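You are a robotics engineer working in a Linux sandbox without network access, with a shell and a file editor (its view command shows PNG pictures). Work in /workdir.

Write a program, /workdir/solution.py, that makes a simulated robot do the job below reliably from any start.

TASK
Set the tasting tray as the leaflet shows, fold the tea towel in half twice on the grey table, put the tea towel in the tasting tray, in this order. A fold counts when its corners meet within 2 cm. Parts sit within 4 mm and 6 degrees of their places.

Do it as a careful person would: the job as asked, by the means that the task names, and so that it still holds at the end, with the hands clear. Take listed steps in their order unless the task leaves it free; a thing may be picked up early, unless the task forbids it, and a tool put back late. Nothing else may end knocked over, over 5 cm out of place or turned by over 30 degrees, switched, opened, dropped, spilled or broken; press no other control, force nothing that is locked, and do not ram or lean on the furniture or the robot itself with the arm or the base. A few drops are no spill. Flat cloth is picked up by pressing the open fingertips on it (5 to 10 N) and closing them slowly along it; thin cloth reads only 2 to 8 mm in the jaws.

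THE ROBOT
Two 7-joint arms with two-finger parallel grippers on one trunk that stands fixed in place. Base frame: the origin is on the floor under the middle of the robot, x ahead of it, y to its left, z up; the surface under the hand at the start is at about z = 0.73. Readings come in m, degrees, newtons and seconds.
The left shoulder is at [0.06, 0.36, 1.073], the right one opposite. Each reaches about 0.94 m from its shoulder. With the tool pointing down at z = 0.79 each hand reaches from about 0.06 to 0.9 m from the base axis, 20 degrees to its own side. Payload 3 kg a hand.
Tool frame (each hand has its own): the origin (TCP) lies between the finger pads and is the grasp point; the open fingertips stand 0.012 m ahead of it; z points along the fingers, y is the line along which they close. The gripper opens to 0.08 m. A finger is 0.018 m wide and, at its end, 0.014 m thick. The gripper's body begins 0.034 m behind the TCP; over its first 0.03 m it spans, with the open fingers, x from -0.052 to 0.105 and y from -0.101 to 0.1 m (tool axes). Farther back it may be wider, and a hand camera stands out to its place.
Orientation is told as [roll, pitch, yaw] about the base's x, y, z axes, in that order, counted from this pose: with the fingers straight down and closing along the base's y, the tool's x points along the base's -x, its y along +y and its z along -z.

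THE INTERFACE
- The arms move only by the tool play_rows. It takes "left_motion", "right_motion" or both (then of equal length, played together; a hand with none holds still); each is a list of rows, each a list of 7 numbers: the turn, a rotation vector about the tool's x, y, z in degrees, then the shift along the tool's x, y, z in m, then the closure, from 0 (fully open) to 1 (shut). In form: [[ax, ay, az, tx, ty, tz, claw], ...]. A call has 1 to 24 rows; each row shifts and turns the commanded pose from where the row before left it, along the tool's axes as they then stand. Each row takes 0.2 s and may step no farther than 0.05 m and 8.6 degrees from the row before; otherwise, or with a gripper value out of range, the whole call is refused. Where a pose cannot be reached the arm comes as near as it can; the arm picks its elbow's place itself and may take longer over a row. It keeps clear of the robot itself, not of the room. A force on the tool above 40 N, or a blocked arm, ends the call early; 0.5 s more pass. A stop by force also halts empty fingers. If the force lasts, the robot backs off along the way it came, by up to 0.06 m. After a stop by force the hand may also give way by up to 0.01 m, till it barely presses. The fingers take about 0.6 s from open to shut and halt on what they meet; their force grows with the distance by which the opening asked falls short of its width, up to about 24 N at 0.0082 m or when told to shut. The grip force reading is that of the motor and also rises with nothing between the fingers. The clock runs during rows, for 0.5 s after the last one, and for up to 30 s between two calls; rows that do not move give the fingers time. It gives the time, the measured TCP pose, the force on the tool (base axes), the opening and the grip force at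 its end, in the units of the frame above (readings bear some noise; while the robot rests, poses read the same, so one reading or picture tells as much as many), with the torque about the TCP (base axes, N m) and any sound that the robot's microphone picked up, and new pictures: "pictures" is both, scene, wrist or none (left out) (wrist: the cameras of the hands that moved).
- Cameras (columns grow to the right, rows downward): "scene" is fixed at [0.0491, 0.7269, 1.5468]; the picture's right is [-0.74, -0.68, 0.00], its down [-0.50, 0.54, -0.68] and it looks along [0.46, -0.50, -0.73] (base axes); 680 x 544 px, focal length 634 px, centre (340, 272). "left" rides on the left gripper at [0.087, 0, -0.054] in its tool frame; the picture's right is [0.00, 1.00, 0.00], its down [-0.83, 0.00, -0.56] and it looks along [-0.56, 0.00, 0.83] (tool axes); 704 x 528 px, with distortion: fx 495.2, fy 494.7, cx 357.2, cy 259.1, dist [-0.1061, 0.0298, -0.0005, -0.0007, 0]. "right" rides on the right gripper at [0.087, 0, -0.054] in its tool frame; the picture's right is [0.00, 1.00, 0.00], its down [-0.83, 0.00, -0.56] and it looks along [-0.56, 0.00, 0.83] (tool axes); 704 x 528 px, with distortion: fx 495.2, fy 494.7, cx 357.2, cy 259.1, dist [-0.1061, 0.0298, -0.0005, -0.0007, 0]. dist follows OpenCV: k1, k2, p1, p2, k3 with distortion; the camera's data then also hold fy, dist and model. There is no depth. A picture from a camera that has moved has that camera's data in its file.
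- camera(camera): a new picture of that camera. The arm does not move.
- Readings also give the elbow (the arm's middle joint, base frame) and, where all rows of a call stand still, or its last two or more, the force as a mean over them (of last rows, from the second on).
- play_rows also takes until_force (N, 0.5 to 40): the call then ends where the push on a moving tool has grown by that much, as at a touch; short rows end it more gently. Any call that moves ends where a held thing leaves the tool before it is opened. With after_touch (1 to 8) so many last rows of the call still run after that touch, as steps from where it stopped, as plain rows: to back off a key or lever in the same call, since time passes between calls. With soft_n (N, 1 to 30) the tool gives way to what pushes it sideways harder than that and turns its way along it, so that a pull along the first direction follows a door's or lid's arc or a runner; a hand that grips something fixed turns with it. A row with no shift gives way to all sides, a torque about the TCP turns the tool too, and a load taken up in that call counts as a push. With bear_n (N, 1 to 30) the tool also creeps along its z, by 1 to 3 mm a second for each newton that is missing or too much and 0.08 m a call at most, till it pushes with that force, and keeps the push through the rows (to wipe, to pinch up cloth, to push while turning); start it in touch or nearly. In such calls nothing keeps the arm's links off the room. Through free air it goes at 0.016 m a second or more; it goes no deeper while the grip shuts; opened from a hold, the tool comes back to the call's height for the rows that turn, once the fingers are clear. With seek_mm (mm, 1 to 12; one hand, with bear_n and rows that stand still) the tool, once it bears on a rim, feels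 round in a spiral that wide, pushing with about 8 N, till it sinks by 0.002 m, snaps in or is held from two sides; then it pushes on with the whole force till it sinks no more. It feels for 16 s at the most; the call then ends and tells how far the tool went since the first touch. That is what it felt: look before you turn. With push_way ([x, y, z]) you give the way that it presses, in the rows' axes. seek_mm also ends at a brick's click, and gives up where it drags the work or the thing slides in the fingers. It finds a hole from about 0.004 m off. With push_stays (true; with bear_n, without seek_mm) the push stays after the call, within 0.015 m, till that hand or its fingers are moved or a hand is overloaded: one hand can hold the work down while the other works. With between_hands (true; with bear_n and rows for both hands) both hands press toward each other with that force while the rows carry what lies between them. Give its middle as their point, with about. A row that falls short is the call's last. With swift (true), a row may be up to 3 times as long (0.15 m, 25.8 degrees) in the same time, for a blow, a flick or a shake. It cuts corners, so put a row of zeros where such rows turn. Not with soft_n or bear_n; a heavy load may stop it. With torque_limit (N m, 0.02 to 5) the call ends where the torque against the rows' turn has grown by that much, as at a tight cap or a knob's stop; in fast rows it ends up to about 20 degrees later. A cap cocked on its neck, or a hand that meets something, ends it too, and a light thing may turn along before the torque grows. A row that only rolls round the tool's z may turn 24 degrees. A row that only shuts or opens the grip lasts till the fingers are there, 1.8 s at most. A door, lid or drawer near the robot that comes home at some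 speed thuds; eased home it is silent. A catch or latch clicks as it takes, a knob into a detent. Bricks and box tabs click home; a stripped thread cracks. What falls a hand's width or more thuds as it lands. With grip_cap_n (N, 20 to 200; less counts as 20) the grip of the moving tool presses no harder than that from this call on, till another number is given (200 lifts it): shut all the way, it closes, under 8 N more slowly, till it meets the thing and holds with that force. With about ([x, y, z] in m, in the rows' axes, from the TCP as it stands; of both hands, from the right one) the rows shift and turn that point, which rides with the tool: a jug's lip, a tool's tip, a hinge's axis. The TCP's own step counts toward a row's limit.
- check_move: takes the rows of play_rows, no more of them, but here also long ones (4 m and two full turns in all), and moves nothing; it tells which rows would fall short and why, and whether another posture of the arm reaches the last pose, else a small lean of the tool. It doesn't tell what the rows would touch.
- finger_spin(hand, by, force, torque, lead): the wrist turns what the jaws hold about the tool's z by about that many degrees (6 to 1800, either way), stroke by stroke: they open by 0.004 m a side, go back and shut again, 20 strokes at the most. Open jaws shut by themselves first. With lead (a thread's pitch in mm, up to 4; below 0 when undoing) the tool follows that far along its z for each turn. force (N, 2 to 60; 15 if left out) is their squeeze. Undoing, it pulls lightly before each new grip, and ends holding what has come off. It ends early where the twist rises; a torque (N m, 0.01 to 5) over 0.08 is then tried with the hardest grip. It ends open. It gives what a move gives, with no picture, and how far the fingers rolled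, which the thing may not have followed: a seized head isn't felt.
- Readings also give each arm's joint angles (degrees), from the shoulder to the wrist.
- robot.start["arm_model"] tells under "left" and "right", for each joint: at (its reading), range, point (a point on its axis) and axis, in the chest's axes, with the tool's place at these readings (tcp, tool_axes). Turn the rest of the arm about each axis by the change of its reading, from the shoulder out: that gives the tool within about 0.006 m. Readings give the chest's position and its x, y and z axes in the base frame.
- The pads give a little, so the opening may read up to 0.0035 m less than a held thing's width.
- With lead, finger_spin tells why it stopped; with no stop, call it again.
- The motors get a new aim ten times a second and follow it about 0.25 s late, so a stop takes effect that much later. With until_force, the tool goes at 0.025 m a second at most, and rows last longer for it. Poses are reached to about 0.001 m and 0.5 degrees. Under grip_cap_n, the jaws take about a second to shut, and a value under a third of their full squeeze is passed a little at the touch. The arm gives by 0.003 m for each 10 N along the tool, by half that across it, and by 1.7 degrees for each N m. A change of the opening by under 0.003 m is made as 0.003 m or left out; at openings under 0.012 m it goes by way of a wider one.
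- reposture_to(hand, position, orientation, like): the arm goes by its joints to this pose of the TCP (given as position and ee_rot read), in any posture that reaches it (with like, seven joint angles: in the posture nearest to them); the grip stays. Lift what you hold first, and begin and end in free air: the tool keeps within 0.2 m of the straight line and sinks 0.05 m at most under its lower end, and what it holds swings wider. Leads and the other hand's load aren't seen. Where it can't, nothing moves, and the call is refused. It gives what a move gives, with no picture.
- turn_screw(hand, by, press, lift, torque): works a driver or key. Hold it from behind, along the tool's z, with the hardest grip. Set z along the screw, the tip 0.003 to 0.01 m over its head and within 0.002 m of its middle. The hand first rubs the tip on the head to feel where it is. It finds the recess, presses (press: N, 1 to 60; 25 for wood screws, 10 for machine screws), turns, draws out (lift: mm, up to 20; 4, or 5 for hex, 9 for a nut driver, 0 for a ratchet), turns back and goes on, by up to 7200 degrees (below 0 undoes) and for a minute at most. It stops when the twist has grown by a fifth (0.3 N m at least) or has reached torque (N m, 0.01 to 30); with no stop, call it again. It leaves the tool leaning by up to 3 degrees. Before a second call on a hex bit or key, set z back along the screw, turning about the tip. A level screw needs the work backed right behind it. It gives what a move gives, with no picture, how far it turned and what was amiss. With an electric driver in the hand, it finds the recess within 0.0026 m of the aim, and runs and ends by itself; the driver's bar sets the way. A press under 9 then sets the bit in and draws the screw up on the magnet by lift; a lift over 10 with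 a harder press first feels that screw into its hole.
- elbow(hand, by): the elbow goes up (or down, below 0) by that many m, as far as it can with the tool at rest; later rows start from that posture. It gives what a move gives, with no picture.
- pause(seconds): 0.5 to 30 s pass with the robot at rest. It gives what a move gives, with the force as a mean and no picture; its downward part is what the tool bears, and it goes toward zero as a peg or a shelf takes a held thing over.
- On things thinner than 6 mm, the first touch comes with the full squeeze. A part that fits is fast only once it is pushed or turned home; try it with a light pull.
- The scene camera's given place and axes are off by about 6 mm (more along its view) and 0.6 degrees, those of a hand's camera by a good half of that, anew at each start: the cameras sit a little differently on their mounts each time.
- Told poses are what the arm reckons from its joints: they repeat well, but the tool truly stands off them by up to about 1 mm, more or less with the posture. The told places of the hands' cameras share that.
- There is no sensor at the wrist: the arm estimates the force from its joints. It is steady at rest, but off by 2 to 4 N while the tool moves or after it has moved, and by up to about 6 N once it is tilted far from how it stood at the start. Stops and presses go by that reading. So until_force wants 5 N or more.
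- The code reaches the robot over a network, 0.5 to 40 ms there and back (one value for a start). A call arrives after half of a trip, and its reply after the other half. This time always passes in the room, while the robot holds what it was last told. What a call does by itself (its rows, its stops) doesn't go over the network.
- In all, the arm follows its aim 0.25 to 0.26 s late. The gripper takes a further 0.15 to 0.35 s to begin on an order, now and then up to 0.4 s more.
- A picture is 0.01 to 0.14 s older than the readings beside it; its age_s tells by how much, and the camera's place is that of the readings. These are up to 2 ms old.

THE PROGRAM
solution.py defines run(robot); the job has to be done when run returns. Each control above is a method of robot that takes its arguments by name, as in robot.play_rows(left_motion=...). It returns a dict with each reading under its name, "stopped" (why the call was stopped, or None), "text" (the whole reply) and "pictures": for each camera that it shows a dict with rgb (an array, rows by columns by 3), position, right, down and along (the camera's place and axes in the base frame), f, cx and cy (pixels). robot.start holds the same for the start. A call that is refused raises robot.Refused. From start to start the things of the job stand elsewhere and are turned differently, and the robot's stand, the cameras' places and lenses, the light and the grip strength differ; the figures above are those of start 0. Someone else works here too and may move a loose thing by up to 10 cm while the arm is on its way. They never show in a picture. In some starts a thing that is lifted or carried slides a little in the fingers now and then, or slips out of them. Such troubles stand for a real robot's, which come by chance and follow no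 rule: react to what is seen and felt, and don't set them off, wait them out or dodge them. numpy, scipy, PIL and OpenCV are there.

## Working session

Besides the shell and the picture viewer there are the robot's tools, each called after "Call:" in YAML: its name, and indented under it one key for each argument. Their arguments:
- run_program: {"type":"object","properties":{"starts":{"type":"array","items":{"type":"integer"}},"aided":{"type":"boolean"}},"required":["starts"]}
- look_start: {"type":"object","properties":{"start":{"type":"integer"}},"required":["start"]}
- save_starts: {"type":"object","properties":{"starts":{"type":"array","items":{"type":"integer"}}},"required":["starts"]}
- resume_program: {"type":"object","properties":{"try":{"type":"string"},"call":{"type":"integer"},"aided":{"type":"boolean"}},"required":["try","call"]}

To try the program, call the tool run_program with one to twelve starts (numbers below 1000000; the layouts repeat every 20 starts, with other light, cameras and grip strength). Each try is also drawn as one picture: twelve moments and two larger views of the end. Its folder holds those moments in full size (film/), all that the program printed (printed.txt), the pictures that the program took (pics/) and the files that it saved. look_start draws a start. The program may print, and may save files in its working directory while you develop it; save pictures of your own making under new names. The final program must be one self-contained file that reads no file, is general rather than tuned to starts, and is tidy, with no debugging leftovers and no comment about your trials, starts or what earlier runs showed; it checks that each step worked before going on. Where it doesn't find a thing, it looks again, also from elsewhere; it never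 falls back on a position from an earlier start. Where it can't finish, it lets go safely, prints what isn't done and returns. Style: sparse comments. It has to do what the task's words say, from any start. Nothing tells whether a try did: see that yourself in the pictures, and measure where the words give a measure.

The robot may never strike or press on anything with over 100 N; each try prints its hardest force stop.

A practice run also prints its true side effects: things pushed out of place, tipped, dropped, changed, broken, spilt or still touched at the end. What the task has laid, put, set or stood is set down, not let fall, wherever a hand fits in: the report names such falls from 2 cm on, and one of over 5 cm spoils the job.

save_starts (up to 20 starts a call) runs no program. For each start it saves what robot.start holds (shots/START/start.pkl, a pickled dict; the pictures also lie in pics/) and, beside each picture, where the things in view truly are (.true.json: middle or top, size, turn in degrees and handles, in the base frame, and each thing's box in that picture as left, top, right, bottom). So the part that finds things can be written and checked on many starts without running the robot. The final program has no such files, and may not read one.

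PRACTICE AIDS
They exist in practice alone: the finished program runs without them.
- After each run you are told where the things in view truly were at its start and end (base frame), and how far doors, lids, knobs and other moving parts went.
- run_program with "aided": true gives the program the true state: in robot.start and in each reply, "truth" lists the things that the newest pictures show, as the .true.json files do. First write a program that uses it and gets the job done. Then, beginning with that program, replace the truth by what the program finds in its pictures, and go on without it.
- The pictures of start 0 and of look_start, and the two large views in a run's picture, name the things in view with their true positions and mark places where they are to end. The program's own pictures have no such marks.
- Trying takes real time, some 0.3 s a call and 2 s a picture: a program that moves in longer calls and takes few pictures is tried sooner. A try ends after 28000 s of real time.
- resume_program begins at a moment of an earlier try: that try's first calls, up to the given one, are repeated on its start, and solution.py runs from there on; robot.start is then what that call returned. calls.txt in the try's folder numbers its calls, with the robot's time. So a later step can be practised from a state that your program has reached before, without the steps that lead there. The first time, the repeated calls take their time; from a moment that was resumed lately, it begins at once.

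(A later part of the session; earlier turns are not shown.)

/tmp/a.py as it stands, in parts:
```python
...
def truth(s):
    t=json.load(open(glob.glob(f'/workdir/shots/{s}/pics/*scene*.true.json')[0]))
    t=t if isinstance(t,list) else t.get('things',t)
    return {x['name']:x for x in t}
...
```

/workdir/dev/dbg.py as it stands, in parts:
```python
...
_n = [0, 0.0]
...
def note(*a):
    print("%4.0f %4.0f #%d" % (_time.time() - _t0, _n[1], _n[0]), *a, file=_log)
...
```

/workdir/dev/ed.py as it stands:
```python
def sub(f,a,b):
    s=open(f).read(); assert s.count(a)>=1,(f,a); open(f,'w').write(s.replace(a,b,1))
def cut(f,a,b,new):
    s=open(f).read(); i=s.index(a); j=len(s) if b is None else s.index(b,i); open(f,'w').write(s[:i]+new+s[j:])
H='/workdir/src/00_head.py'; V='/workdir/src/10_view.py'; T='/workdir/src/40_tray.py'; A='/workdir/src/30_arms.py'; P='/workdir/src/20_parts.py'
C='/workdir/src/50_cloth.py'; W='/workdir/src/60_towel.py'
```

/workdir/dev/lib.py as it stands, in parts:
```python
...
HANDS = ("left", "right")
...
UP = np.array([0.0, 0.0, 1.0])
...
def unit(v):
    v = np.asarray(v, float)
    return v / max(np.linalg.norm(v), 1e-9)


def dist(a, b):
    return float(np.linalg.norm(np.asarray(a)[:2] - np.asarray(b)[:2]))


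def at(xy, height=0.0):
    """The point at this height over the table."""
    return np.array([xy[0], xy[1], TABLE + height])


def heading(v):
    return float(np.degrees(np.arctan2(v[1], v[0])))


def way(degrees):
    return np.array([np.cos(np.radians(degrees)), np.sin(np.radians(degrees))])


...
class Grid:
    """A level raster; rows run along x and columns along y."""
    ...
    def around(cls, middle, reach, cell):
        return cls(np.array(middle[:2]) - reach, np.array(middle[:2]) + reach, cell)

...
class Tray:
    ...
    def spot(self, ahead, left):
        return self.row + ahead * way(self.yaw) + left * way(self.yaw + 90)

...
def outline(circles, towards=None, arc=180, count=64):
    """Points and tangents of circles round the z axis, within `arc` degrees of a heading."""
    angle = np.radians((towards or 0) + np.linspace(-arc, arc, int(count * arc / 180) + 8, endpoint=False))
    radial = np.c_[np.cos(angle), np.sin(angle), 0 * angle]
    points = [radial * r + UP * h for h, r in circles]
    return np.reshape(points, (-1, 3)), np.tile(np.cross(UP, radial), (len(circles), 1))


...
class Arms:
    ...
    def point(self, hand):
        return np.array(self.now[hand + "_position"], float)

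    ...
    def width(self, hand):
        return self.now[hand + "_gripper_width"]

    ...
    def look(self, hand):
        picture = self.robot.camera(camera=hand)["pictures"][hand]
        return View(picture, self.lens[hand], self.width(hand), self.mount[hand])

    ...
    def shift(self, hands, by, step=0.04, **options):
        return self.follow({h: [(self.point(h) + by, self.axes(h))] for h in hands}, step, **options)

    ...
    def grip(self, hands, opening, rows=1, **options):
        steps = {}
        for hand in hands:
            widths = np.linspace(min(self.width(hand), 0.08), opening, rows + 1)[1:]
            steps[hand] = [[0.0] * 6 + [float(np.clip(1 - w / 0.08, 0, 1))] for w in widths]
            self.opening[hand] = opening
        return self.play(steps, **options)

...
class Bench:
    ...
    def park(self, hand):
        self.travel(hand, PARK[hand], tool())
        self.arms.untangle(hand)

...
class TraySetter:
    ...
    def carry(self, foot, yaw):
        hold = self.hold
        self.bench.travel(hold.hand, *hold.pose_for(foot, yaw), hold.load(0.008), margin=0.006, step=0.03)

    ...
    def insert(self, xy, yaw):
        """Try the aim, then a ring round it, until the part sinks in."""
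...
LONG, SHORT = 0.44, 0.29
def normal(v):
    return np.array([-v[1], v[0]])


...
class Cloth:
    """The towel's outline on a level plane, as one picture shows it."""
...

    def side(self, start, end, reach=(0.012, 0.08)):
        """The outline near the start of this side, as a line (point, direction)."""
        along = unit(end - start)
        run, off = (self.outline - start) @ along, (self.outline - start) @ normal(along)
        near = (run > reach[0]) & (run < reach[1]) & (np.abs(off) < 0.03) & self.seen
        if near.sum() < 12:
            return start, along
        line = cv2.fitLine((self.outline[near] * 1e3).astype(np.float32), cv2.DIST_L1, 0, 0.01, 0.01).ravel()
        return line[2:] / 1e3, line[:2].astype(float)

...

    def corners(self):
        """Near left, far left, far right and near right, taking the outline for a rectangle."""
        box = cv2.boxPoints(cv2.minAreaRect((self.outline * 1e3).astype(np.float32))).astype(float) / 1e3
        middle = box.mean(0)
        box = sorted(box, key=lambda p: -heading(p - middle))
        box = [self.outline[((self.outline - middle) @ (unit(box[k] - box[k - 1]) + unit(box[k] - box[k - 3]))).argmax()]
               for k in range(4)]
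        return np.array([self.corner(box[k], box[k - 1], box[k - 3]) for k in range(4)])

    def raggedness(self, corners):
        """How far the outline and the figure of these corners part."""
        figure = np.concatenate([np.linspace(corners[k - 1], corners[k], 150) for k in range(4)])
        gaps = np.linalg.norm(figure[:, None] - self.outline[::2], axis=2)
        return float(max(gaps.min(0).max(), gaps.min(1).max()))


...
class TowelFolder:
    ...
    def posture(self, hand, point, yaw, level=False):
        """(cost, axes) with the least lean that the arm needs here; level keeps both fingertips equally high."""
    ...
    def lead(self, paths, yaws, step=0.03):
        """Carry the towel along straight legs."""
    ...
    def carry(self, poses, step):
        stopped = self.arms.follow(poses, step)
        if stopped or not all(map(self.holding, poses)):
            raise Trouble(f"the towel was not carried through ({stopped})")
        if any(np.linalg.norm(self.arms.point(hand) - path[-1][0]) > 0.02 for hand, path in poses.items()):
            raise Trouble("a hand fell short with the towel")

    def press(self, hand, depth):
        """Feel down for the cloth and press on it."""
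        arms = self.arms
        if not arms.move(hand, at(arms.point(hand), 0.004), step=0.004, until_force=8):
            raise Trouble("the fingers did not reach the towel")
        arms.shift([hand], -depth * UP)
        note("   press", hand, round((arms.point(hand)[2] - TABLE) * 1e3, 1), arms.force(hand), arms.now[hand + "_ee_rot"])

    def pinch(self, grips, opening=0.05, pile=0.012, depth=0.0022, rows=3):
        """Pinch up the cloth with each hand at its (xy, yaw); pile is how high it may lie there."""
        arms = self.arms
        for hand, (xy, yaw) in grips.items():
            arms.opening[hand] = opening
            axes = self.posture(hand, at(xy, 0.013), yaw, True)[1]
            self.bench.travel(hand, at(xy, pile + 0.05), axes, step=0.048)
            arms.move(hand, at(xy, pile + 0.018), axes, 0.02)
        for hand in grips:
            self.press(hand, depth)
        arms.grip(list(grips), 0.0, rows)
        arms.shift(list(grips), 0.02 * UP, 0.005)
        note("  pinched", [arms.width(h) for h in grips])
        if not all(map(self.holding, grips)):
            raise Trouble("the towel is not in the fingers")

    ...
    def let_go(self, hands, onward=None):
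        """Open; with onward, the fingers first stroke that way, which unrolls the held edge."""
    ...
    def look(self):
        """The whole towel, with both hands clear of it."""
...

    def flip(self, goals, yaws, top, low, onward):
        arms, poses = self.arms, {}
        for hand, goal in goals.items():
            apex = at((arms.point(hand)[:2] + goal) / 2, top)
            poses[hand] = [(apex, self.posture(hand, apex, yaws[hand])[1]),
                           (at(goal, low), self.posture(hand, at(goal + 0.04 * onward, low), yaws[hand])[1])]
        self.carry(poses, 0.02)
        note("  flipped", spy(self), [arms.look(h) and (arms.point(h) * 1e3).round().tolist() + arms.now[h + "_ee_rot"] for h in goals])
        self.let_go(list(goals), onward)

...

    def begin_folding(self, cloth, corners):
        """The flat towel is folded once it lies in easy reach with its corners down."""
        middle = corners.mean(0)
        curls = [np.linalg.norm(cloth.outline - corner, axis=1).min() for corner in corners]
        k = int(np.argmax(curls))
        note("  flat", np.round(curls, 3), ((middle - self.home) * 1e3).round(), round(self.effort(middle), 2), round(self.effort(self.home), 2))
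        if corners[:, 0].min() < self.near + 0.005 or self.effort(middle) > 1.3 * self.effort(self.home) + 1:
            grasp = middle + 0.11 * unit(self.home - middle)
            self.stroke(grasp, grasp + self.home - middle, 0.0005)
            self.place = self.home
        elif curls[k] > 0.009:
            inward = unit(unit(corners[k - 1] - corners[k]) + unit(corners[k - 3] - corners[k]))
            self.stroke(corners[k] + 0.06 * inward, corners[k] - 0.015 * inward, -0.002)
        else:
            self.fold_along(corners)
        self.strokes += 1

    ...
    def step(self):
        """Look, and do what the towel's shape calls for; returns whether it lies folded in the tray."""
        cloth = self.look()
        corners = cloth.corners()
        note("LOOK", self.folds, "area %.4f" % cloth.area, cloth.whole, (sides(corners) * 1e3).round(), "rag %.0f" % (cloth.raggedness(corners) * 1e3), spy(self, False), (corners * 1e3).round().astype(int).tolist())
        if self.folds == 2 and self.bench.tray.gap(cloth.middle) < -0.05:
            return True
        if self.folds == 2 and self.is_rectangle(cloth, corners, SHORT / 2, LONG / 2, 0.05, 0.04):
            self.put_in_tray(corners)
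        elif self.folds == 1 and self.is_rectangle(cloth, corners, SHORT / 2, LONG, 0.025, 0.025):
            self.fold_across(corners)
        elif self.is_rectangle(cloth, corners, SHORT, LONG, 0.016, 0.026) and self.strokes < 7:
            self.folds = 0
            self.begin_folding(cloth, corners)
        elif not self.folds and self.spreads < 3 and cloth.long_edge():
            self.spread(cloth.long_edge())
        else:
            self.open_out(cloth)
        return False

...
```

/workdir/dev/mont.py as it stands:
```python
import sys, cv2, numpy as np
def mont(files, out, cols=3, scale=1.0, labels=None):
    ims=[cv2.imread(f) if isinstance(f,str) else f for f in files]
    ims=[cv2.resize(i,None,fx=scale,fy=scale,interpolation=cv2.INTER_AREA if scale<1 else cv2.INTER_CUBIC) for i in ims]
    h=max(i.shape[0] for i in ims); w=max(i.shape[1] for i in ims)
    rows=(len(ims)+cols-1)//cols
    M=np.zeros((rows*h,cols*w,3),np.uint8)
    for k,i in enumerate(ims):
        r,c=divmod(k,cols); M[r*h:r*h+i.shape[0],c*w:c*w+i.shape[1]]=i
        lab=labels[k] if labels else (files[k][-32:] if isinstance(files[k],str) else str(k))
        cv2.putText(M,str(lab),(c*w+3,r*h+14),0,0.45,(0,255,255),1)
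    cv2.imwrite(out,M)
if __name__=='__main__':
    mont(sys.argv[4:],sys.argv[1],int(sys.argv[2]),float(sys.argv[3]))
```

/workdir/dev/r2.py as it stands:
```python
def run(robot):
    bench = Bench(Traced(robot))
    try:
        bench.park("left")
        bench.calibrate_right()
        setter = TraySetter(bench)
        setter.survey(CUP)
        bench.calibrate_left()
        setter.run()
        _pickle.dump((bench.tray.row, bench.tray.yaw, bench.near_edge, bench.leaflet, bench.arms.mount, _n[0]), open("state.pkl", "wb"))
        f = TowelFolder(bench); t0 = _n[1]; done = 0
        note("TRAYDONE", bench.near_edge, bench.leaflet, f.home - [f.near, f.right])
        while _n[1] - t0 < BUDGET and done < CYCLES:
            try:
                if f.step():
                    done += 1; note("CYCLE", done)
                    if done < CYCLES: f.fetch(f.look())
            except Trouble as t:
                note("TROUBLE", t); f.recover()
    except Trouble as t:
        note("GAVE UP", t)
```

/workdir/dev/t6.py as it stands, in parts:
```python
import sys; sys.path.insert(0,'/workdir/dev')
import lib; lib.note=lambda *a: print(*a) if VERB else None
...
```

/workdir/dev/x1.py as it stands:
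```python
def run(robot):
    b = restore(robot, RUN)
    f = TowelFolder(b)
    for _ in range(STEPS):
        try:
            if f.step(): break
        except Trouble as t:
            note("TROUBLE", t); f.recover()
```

View /workdir/view/a.png

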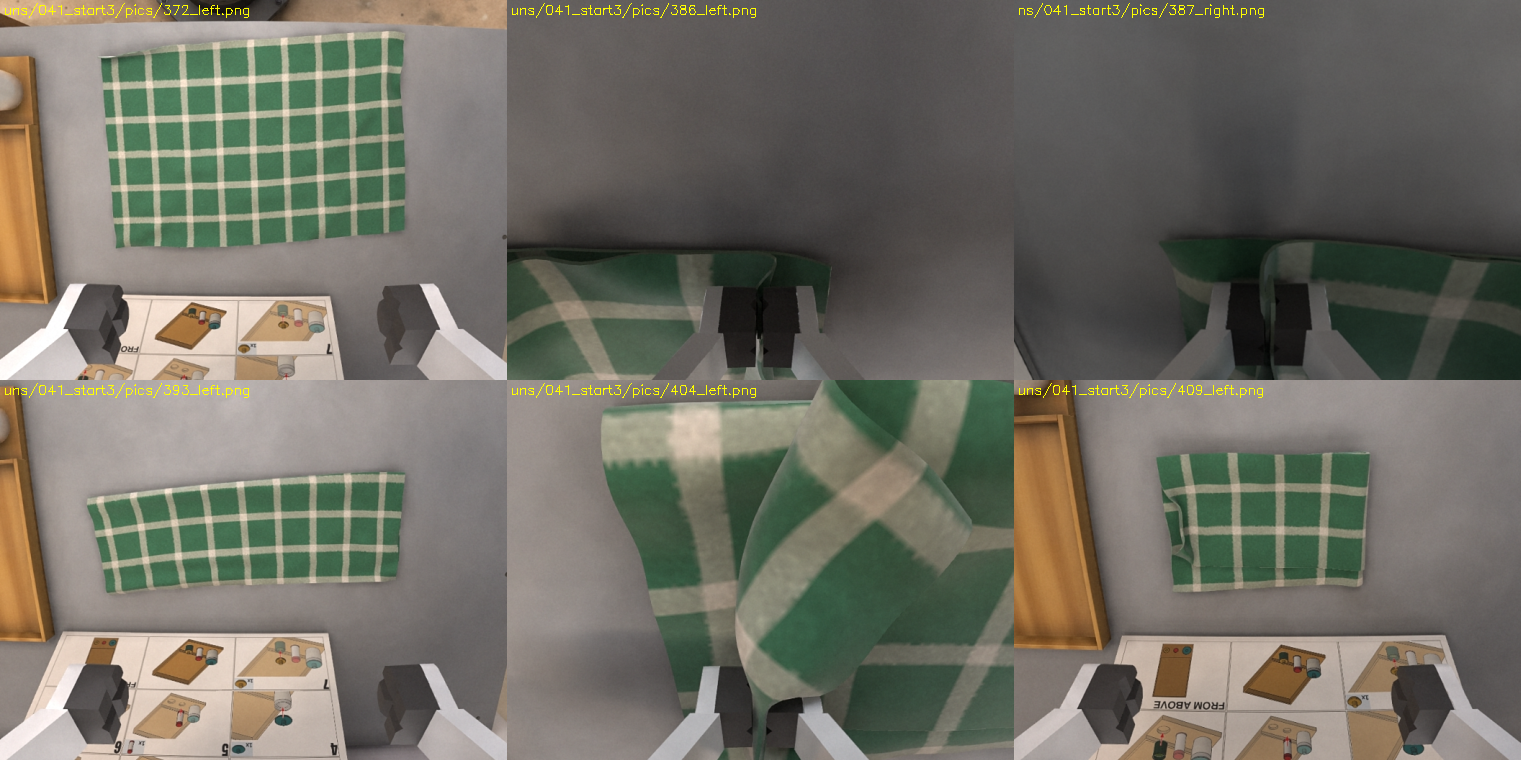

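```bash
cd /workdir
python3 - <<'E'
import sys; sys.path.insert(0,'/workdir/dev')
from ed import *
cut(C,"    def side(","    def corners(",'''    def side(self, start, end):
        """The outline near the start of this side, as a line (point, direction)."""
        along = unit(end - start)
        run, off = (self.outline - start) @ along, (self.outline - start) @ normal(along)
        step = np.roll(self.outline, 5, 0) - np.roll(self.outline, -5, 0)
        near = (run > 0.012) & (run < 0.08) & (np.abs(off) < 0.03) & self.seen
        near &= np.abs(step @ along) > 2 * np.abs(step @ normal(along))
        if near.sum() < 15:
            return None
        middle = np.median(self.outline[near], axis=0)
        if np.ptp(run[near]) < 0.04:
            return middle, along
        line = cv2.fitLine((self.outline[near] * 1e3).astype(np.float32), cv2.DIST_L1, 0, 0.01, 0.01).ravel()
        return line[2:] / 1e3, line[:2].astype(float)

    def corner(self, guess, first, second):
        """Where the two sides meet that run from about here in these directions, or None."""
        for _ in range(2):
            lines = [self.side(guess, guess + direction) for direction in (first, second)]
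            if not all(lines) or abs(lines[0][1] @ normal(lines[1][1])) < 0.5:
                return None
            (p, u), (q, v) = lines
            guess = p + u * ((q - p) @ normal(v)) / (u @ normal(v))
        return guess

''')
sub(C,"        return np.array([self.corner(box[k], box[k - 1], box[k - 3]) for k in range(4)])",
"""        fitted = [self.corner(box[k], box[k - 1] - box[k], box[k - 3] - box[k]) for k in range(4)]
        return np.array([rough if fine is None else fine for rough, fine in zip(box, fitted)])""")
sub(W,"depth=0.0022, rows=3):","depth=0.0022, rows=3, dip=(0.0, 0.0)):")
sub(W,"            axes = self.posture(hand, at(xy, 0.013), yaw, True)[1]\n","            axes = self.posture(hand, at(xy, 0.013), yaw, True)[1]\n            axes = Rotation.from_rotvec([*normal(dip), 0], degrees=True).as_matrix() @ axes\n")
cut(W,"    def flip(","    def begin_folding(",'''    def flip(self, targets, yaws, onward, top, layers):
        """Turn the held edge over. A target is the corner that it is to meet, the way in from there, and how far in."""
        arms = self.arms
        mode = V["rel%d" % layers]
        short = {"A": (0.05, 0.043), "D": (0.028, 0.03), "E": (0.028, 0.03)}[mode][layers - 1]
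        low = {"A": (0.022, 0.028), "D": (0.022, 0.028), "E": (0.019, 0.024)}[mode][layers - 1]
        poses = {}
        for hand, (corner, inward, inset) in targets.items():
            goal = corner + inset * inward
            points = at((arms.point(hand)[:2] + goal - short * onward) / 2, top), at(goal - 0.095 * onward, 0.045 + 0.035 * layers)
            poses[hand] = [(p, self.posture(hand, p, yaws[hand])[1]) for p in points]
        self.carry(poses, 0.02)
        rec(self, "sight")
        for hand, (corner, inward, inset) in targets.items():
            cloth = Cloth(arms.look(hand), Grid.around(corner, 0.15, 0.001), self.bench.tray)
            seen = cloth.corner(corner, -onward, inward)
            rec(self, "seen", False, hand=hand, guess=corner, seen=seen)
            if seen is None or dist(seen, corner) > 0.045:
                note("NOT SEEN", hand); seen = corner
            goal = seen + inset * inward - short * onward
            poses[hand] = [(at(goal, low), self.posture(hand, at(goal + 0.04 * onward, low), yaws[hand])[1])]
        self.carry(poses, 0.015)
        rec(self, "flipped")
        hands = list(targets)
        if mode == "A":
            return self.let_go(hands, onward)
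        if mode == "D":
            for hand in hands:
                self.press(hand, 0.0005)
            rec(self, "pinned")
            for hand in hands:
                arms.opening[hand] = 0.04
            arms.shift(hands, np.r_[0.018 * onward, 0], 0.005)
            arms.shift(hands, 0.004 * UP)
        else:
            arms.grip(hands, 0.05, 3)
        rec(self, "opened")
        arms.grip(hands, 0.05) if 0 else None
        arms.shift(hands, np.r_[(0.04 if mode == "D" else 0.055) * onward, 0], 0.008)
        arms.shift(hands, 0.06 * UP, 0.02)

    def fold_along(self, corners):
        """The near edge goes onto the far edge."""
        leftward = unit(corners[0] + corners[1] - corners[2] - corners[3])
        onward = -normal(leftward)
        inward = {"left": -leftward, "right": leftward}
        grips = {h: (near + 0.015 * (onward + inward[h]), heading(inward[h])) for h, near in zip(HANDS, corners[[0, 3]])}
        rec(self, "flat", False, corners=corners, V=V)
        self.pinch(grips, dip=-V["dip1"] * onward)
        self.folds = 1
        self.place = corners.mean(0) + 0.07 * onward
        rec(self, "held")
        targets = {"left": (corners[1], -leftward, 0.016), "right": (corners[2], leftward, 0.01)}
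        self.flip(targets, {h: grip[1] for h, grip in grips.items()}, onward, 0.13, 1)

    def fold_across(self, corners):
        """The left end goes onto the right end."""
        onward = unit(corners[2] - corners[1])
        inward = -normal(onward)
        yaw = heading(onward) + 90
        self.pinch({"left": (corners[1] + V["at2"] * inward + 0.016 * onward, yaw)}, pile=0.02, dip=-V["dip2"] * onward)
        self.folds = 2
        self.place = corners[2] + SHORT / 4 * inward - LONG / 4 * onward
        rec(self, "held")
        self.flip({"left": (corners[2], inward, V["at2"])}, {"left": yaw}, onward, 0.2, 2)

    def put_in_tray(self, corners):
        """Carry it by its open end, where the fingers keep the corners together, and lay it in lengthwise."""
        arms, tray = self.arms, self.bench.tray
        inward = unit(corners[0] + corners[1] - corners[2] - corners[3])
        xy = corners[2] + V["at3"] * normal(inward) + (V["open3"] / 2 - 0.009) * inward
        self.bench.park("left")
        self.pinch({"right": (xy, heading(inward) - 90)}, V["open3"], 0.025, 0.003, 4, -V["dip3"] * inward)
        rec(self, "held")
        self.lead({"right": [at(xy + 0.17 * inward, height) for height in (0.2, 0.29)]}, {"right": heading(inward) - 90}, 0.02)
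        self.place = tray.spot(0.18, 0)
        self.lead({"right": [at(tray.spot(ahead, 0.07 - V["at3"]), height) for ahead, height in ((0.14, 0.29), (0.085, 0.21), (0.262, 0.034))]},
                  {"right": tray.yaw + 90}, 0.018)
        rec(self, "laid")
        if V["rel3"] == "P":
            self.press("right", 0.002)
            arms.grip(["right"], 0.06, 4)
        else:
            self.press("right", -0.004)
            arms.grip(["right"], 0.05, 3)
            rec(self, "opened")
            arms.shift(["right"], np.r_[0.015 * way(tray.yaw), 0], 0.006)
        arms.shift(["right"], 0.06 * UP, 0.02)

''')
sub(W,'''        if self.folds == 2 and self.bench.tray.gap''','''        rec(self, "look", False, corners=corners, folds=self.folds, area=cloth.area, rag=cloth.raggedness(corners))
        if self.folds == 2 and self.bench.tray.gap''')
sub(W,"LONG, 0.025, 0.025)","LONG, 0.03, 0.03)")
E
cat >> dev/dbg.py <<'E'
import json as _json
_data = open("data.txt", "w", buffering=1)
V = {}
def rec(folder, tag, shot=True, **k):
    robot = folder.arms.robot
    if shot and robot.truth: robot.camera(camera="scene")
    t = robot.truth.get("tea towel") or {}
    A = folder.arms
    d = dict(tag=tag, n=_n[0], t=_n[1], T=t.get("own_corners"), top=t.get("top_z"), **{h: A.point(h).tolist() + A.now[h + "_ee_rot"] + [A.width(h)] for h in HANDS}, **k)
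    print(_json.dumps(d, default=lambda a: np.asarray(a).tolist()), file=_data)
def draw_variants(rng):
    for k, o in CHOICES.items(): V[k] = o[rng.integers(len(o))]
E
python3 - <<'E'
import sys; sys.path.insert(0,'/workdir/dev')
from ed import *
f='/workdir/dev/r2.py'
sub(f,"        while _n[1]","        rng = np.random.default_rng(int(abs(bench.tray.row[0]) * 1e7) % 100000); draw_variants(rng)\n        while _n[1]")
sub(f,"            try:\n                if f.step():","            try:\n                if f.folds == 0: draw_variants(rng)\n                if f.step():")
sub('/workdir/dev/x1.py',"    for _ in","    draw_variants(np.random.default_rng(0))\n    for _ in")
E
./rs 012_start3 9 'CHOICES=dict(rel1="D",rel2="E",dip1=[1.0],dip2=[2.0],at2=[.072],at3=[.04],open3=[.065],dip3=[3.0],rel3="O")'
```

```text
(no output)
```

Call:
resume_program:
  try: "039_start3"
  call: 303
  aided: true

```text
start 3: the program ran to its end; ended at 635 s after 100 calls; force stops 0; side effects: none; picture: runs/042_start3/film.png
truly, at the start (base frame, m): tasting cup middle [0.478, -0.13, 0.763], turned -100.0 degrees; infuser basket middle [0.587, -0.091, 0.757], turned 41.0 degrees; cup lid middle [0.709, 0.056, 0.743], turned 77.0 degrees; sand timer middle [0.71, -0.126, 0.772], turned -134.0 degrees; leaf caddy middle [0.485, -0.044, 0.753], turned -141.0 degrees; caddy lid middle [0.51, 0.06, 0.742], turned -75.0 degrees; tea towel middle [0.586, 0.281, 0.752], its own corners [[0.465, 0.27, 0.732], [0.576, 0.24, 0.731], [0.716, 0.368, 0.732], [0.685, 0.277, 0.766]], 19% lying open; grey table top [0.68, 0.015, 0.73], turned -90.0 degrees; tasting tray top [0.643, -0.315, 0.736], turned -90.0 degrees; tasting tray middle [0.595, -0.315, 0.744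], turned -90.0 degrees; tasting tray leaflet middle [0.868, 0.018, 0.863], turned -90.0 degrees
truly, at the end (base frame, m): tasting cup middle [0.458, -0.248, 0.769], turned -121.0 degrees; infuser basket middle [0.458, -0.247, 0.787], turned 41.0 degrees; cup lid middle [0.458, -0.246, 0.821], turned 96.0 degrees; sand timer middle [0.458, -0.323, 0.778], turned -55.0 degrees; leaf caddy middle [0.458, -0.388, 0.759], turned 169.0 degrees; caddy lid middle [0.458, -0.388, 0.787], turned -6.0 degrees; tea towel middle [0.65, -0.297, 0.745], its own corners [[0.742, -0.308, 0.757], [0.686, -0.275, 0.761], [0.74, -0.24, 0.737], [0.731, -0.248, 0.755]], 22% lying open; grey table top [0.68, 0.015, 0.73], turned -90.0 degrees; tasting tray top [0.643, -0.315, 0.736], turned -90.0 degrees; tasting tray middle [0.595, -0.315, 0.744], turned -90.0 degrees
```

```bash
cd /workdir; cat > dev/dat.py <<'E'
import json,sys,numpy as np
def rows(run): return [json.loads(l) for l in open(f'/workdir/runs/{run}/data.txt')]
mm=lambda a: str((np.array(a)*1e3).round().astype(int).tolist()).replace(' ','')
if __name__=='__main__':
    for d in rows(sys.argv[1]):
        if len(sys.argv)>2 and not int(sys.argv[2])<=d['n']<=int(sys.argv[3]): continue
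        hs=[mm(np.array(d[h][:3])-[0,0,.73])+' w%.1f'%(d[h][6]*1e3) for h in ('left','right') if d[h][2]<.9]
        if d['tag']=='seen': print(d['n'],'seen',mm(d['guess']),d['seen'] and mm(d['seen']))
        elif d['tag']!='flat': print(d['n'],d['tag'],mm(np.array(d['T'])-[0,0,.73]),*hs)
E
r=$(ls runs | tail -n 1); grep "TROUBLE\|NOT" runs/$r/log.txt; python3 dev/dat.py $r;  python3 dev/mont.py view/a.png 3 0.72 $(ls runs/$r/pics/*t.png | sort -t/ -k4 -n | tail -n 6)
```

```text
 120  567 #58 TROUBLE the towel is not in the fingers
 150  587 #72 NOT SEEN left
6 look [[356,329,7],[621,321,19],[672,-99,6],[392,-110,16]]
14 look [[379,320,7],[645,317,19],[695,-102,7],[416,-109,16]]
22 look [[379,320,7],[661,334,15],[695,-102,7],[416,-109,16]]
33 held [[391,317,26],[634,332,15],[678,-101,6],[427,-108,33]] [391,309,33] w2.6 [427,-92,31] w2.6
35 sight [[573,323,73],[634,332,15],[682,-99,7],[595,-114,84]] [573,314,80] w2.6 [594,-98,82] w2.6
36 seen [666,338] [638,336]
37 seen [690,-102] [680,-102]
39 flipped [[610,326,15],[637,335,12],[688,-99,7],[651,-110,24]] [611,318,22] w2.6 [651,-94,22] w2.6
44 pinned [[610,328,13],[639,338,6],[688,-99,6],[651,-110,19]] [611,318,17] w2.6 [651,-94,16] w2.6
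47 opened [[614,327,13],[672,335,12],[687,-102,7],[653,-107,24]] [630,319,20] w40.6 [669,-92,19] w39.9
52 look [[629,325,8],[670,335,12],[702,-100,5],[701,-95,25]]
62 look [[626,313,7],[672,321,12],[701,-100,5],[698,-95,26]]
69 held [[628,319,45],[660,333,25],[697,-97,5],[690,-92,28]] [604,303,31] w7.6
71 sight [[616,-64,47],[667,31,95],[697,-98,5],[690,-92,28]] [620,-10,116] w7.6
72 seen [699,-101] None
74 flipped [[633,-84,4],[664,-36,36],[697,-99,5],[679,-93,24]] [626,-76,25] w7.6
76 opened [[631,-85,4],[666,-30,38],[697,-99,5],[682,-93,23]] [626,-76,24] w49.5
80 look [[631,-86,4],[652,-33,33],[697,-99,5],[683,-93,22]]
88 held [[626,-82,39],[655,-52,17],[693,-89,18],[684,-75,32]] [651,-80,32] w6.6
92 laid [[719,-305,43],[692,-278,20],[736,-246,19],[715,-246,33]] [719,-282,35] w6.6
96 opened [[741,-308,28],[677,-277,14],[739,-240,7],[730,-247,26]] [719,-282,29] w49.5
100 look [[742,-308,27],[686,-275,31],[740,-240,7],[731,-248,25]]
```

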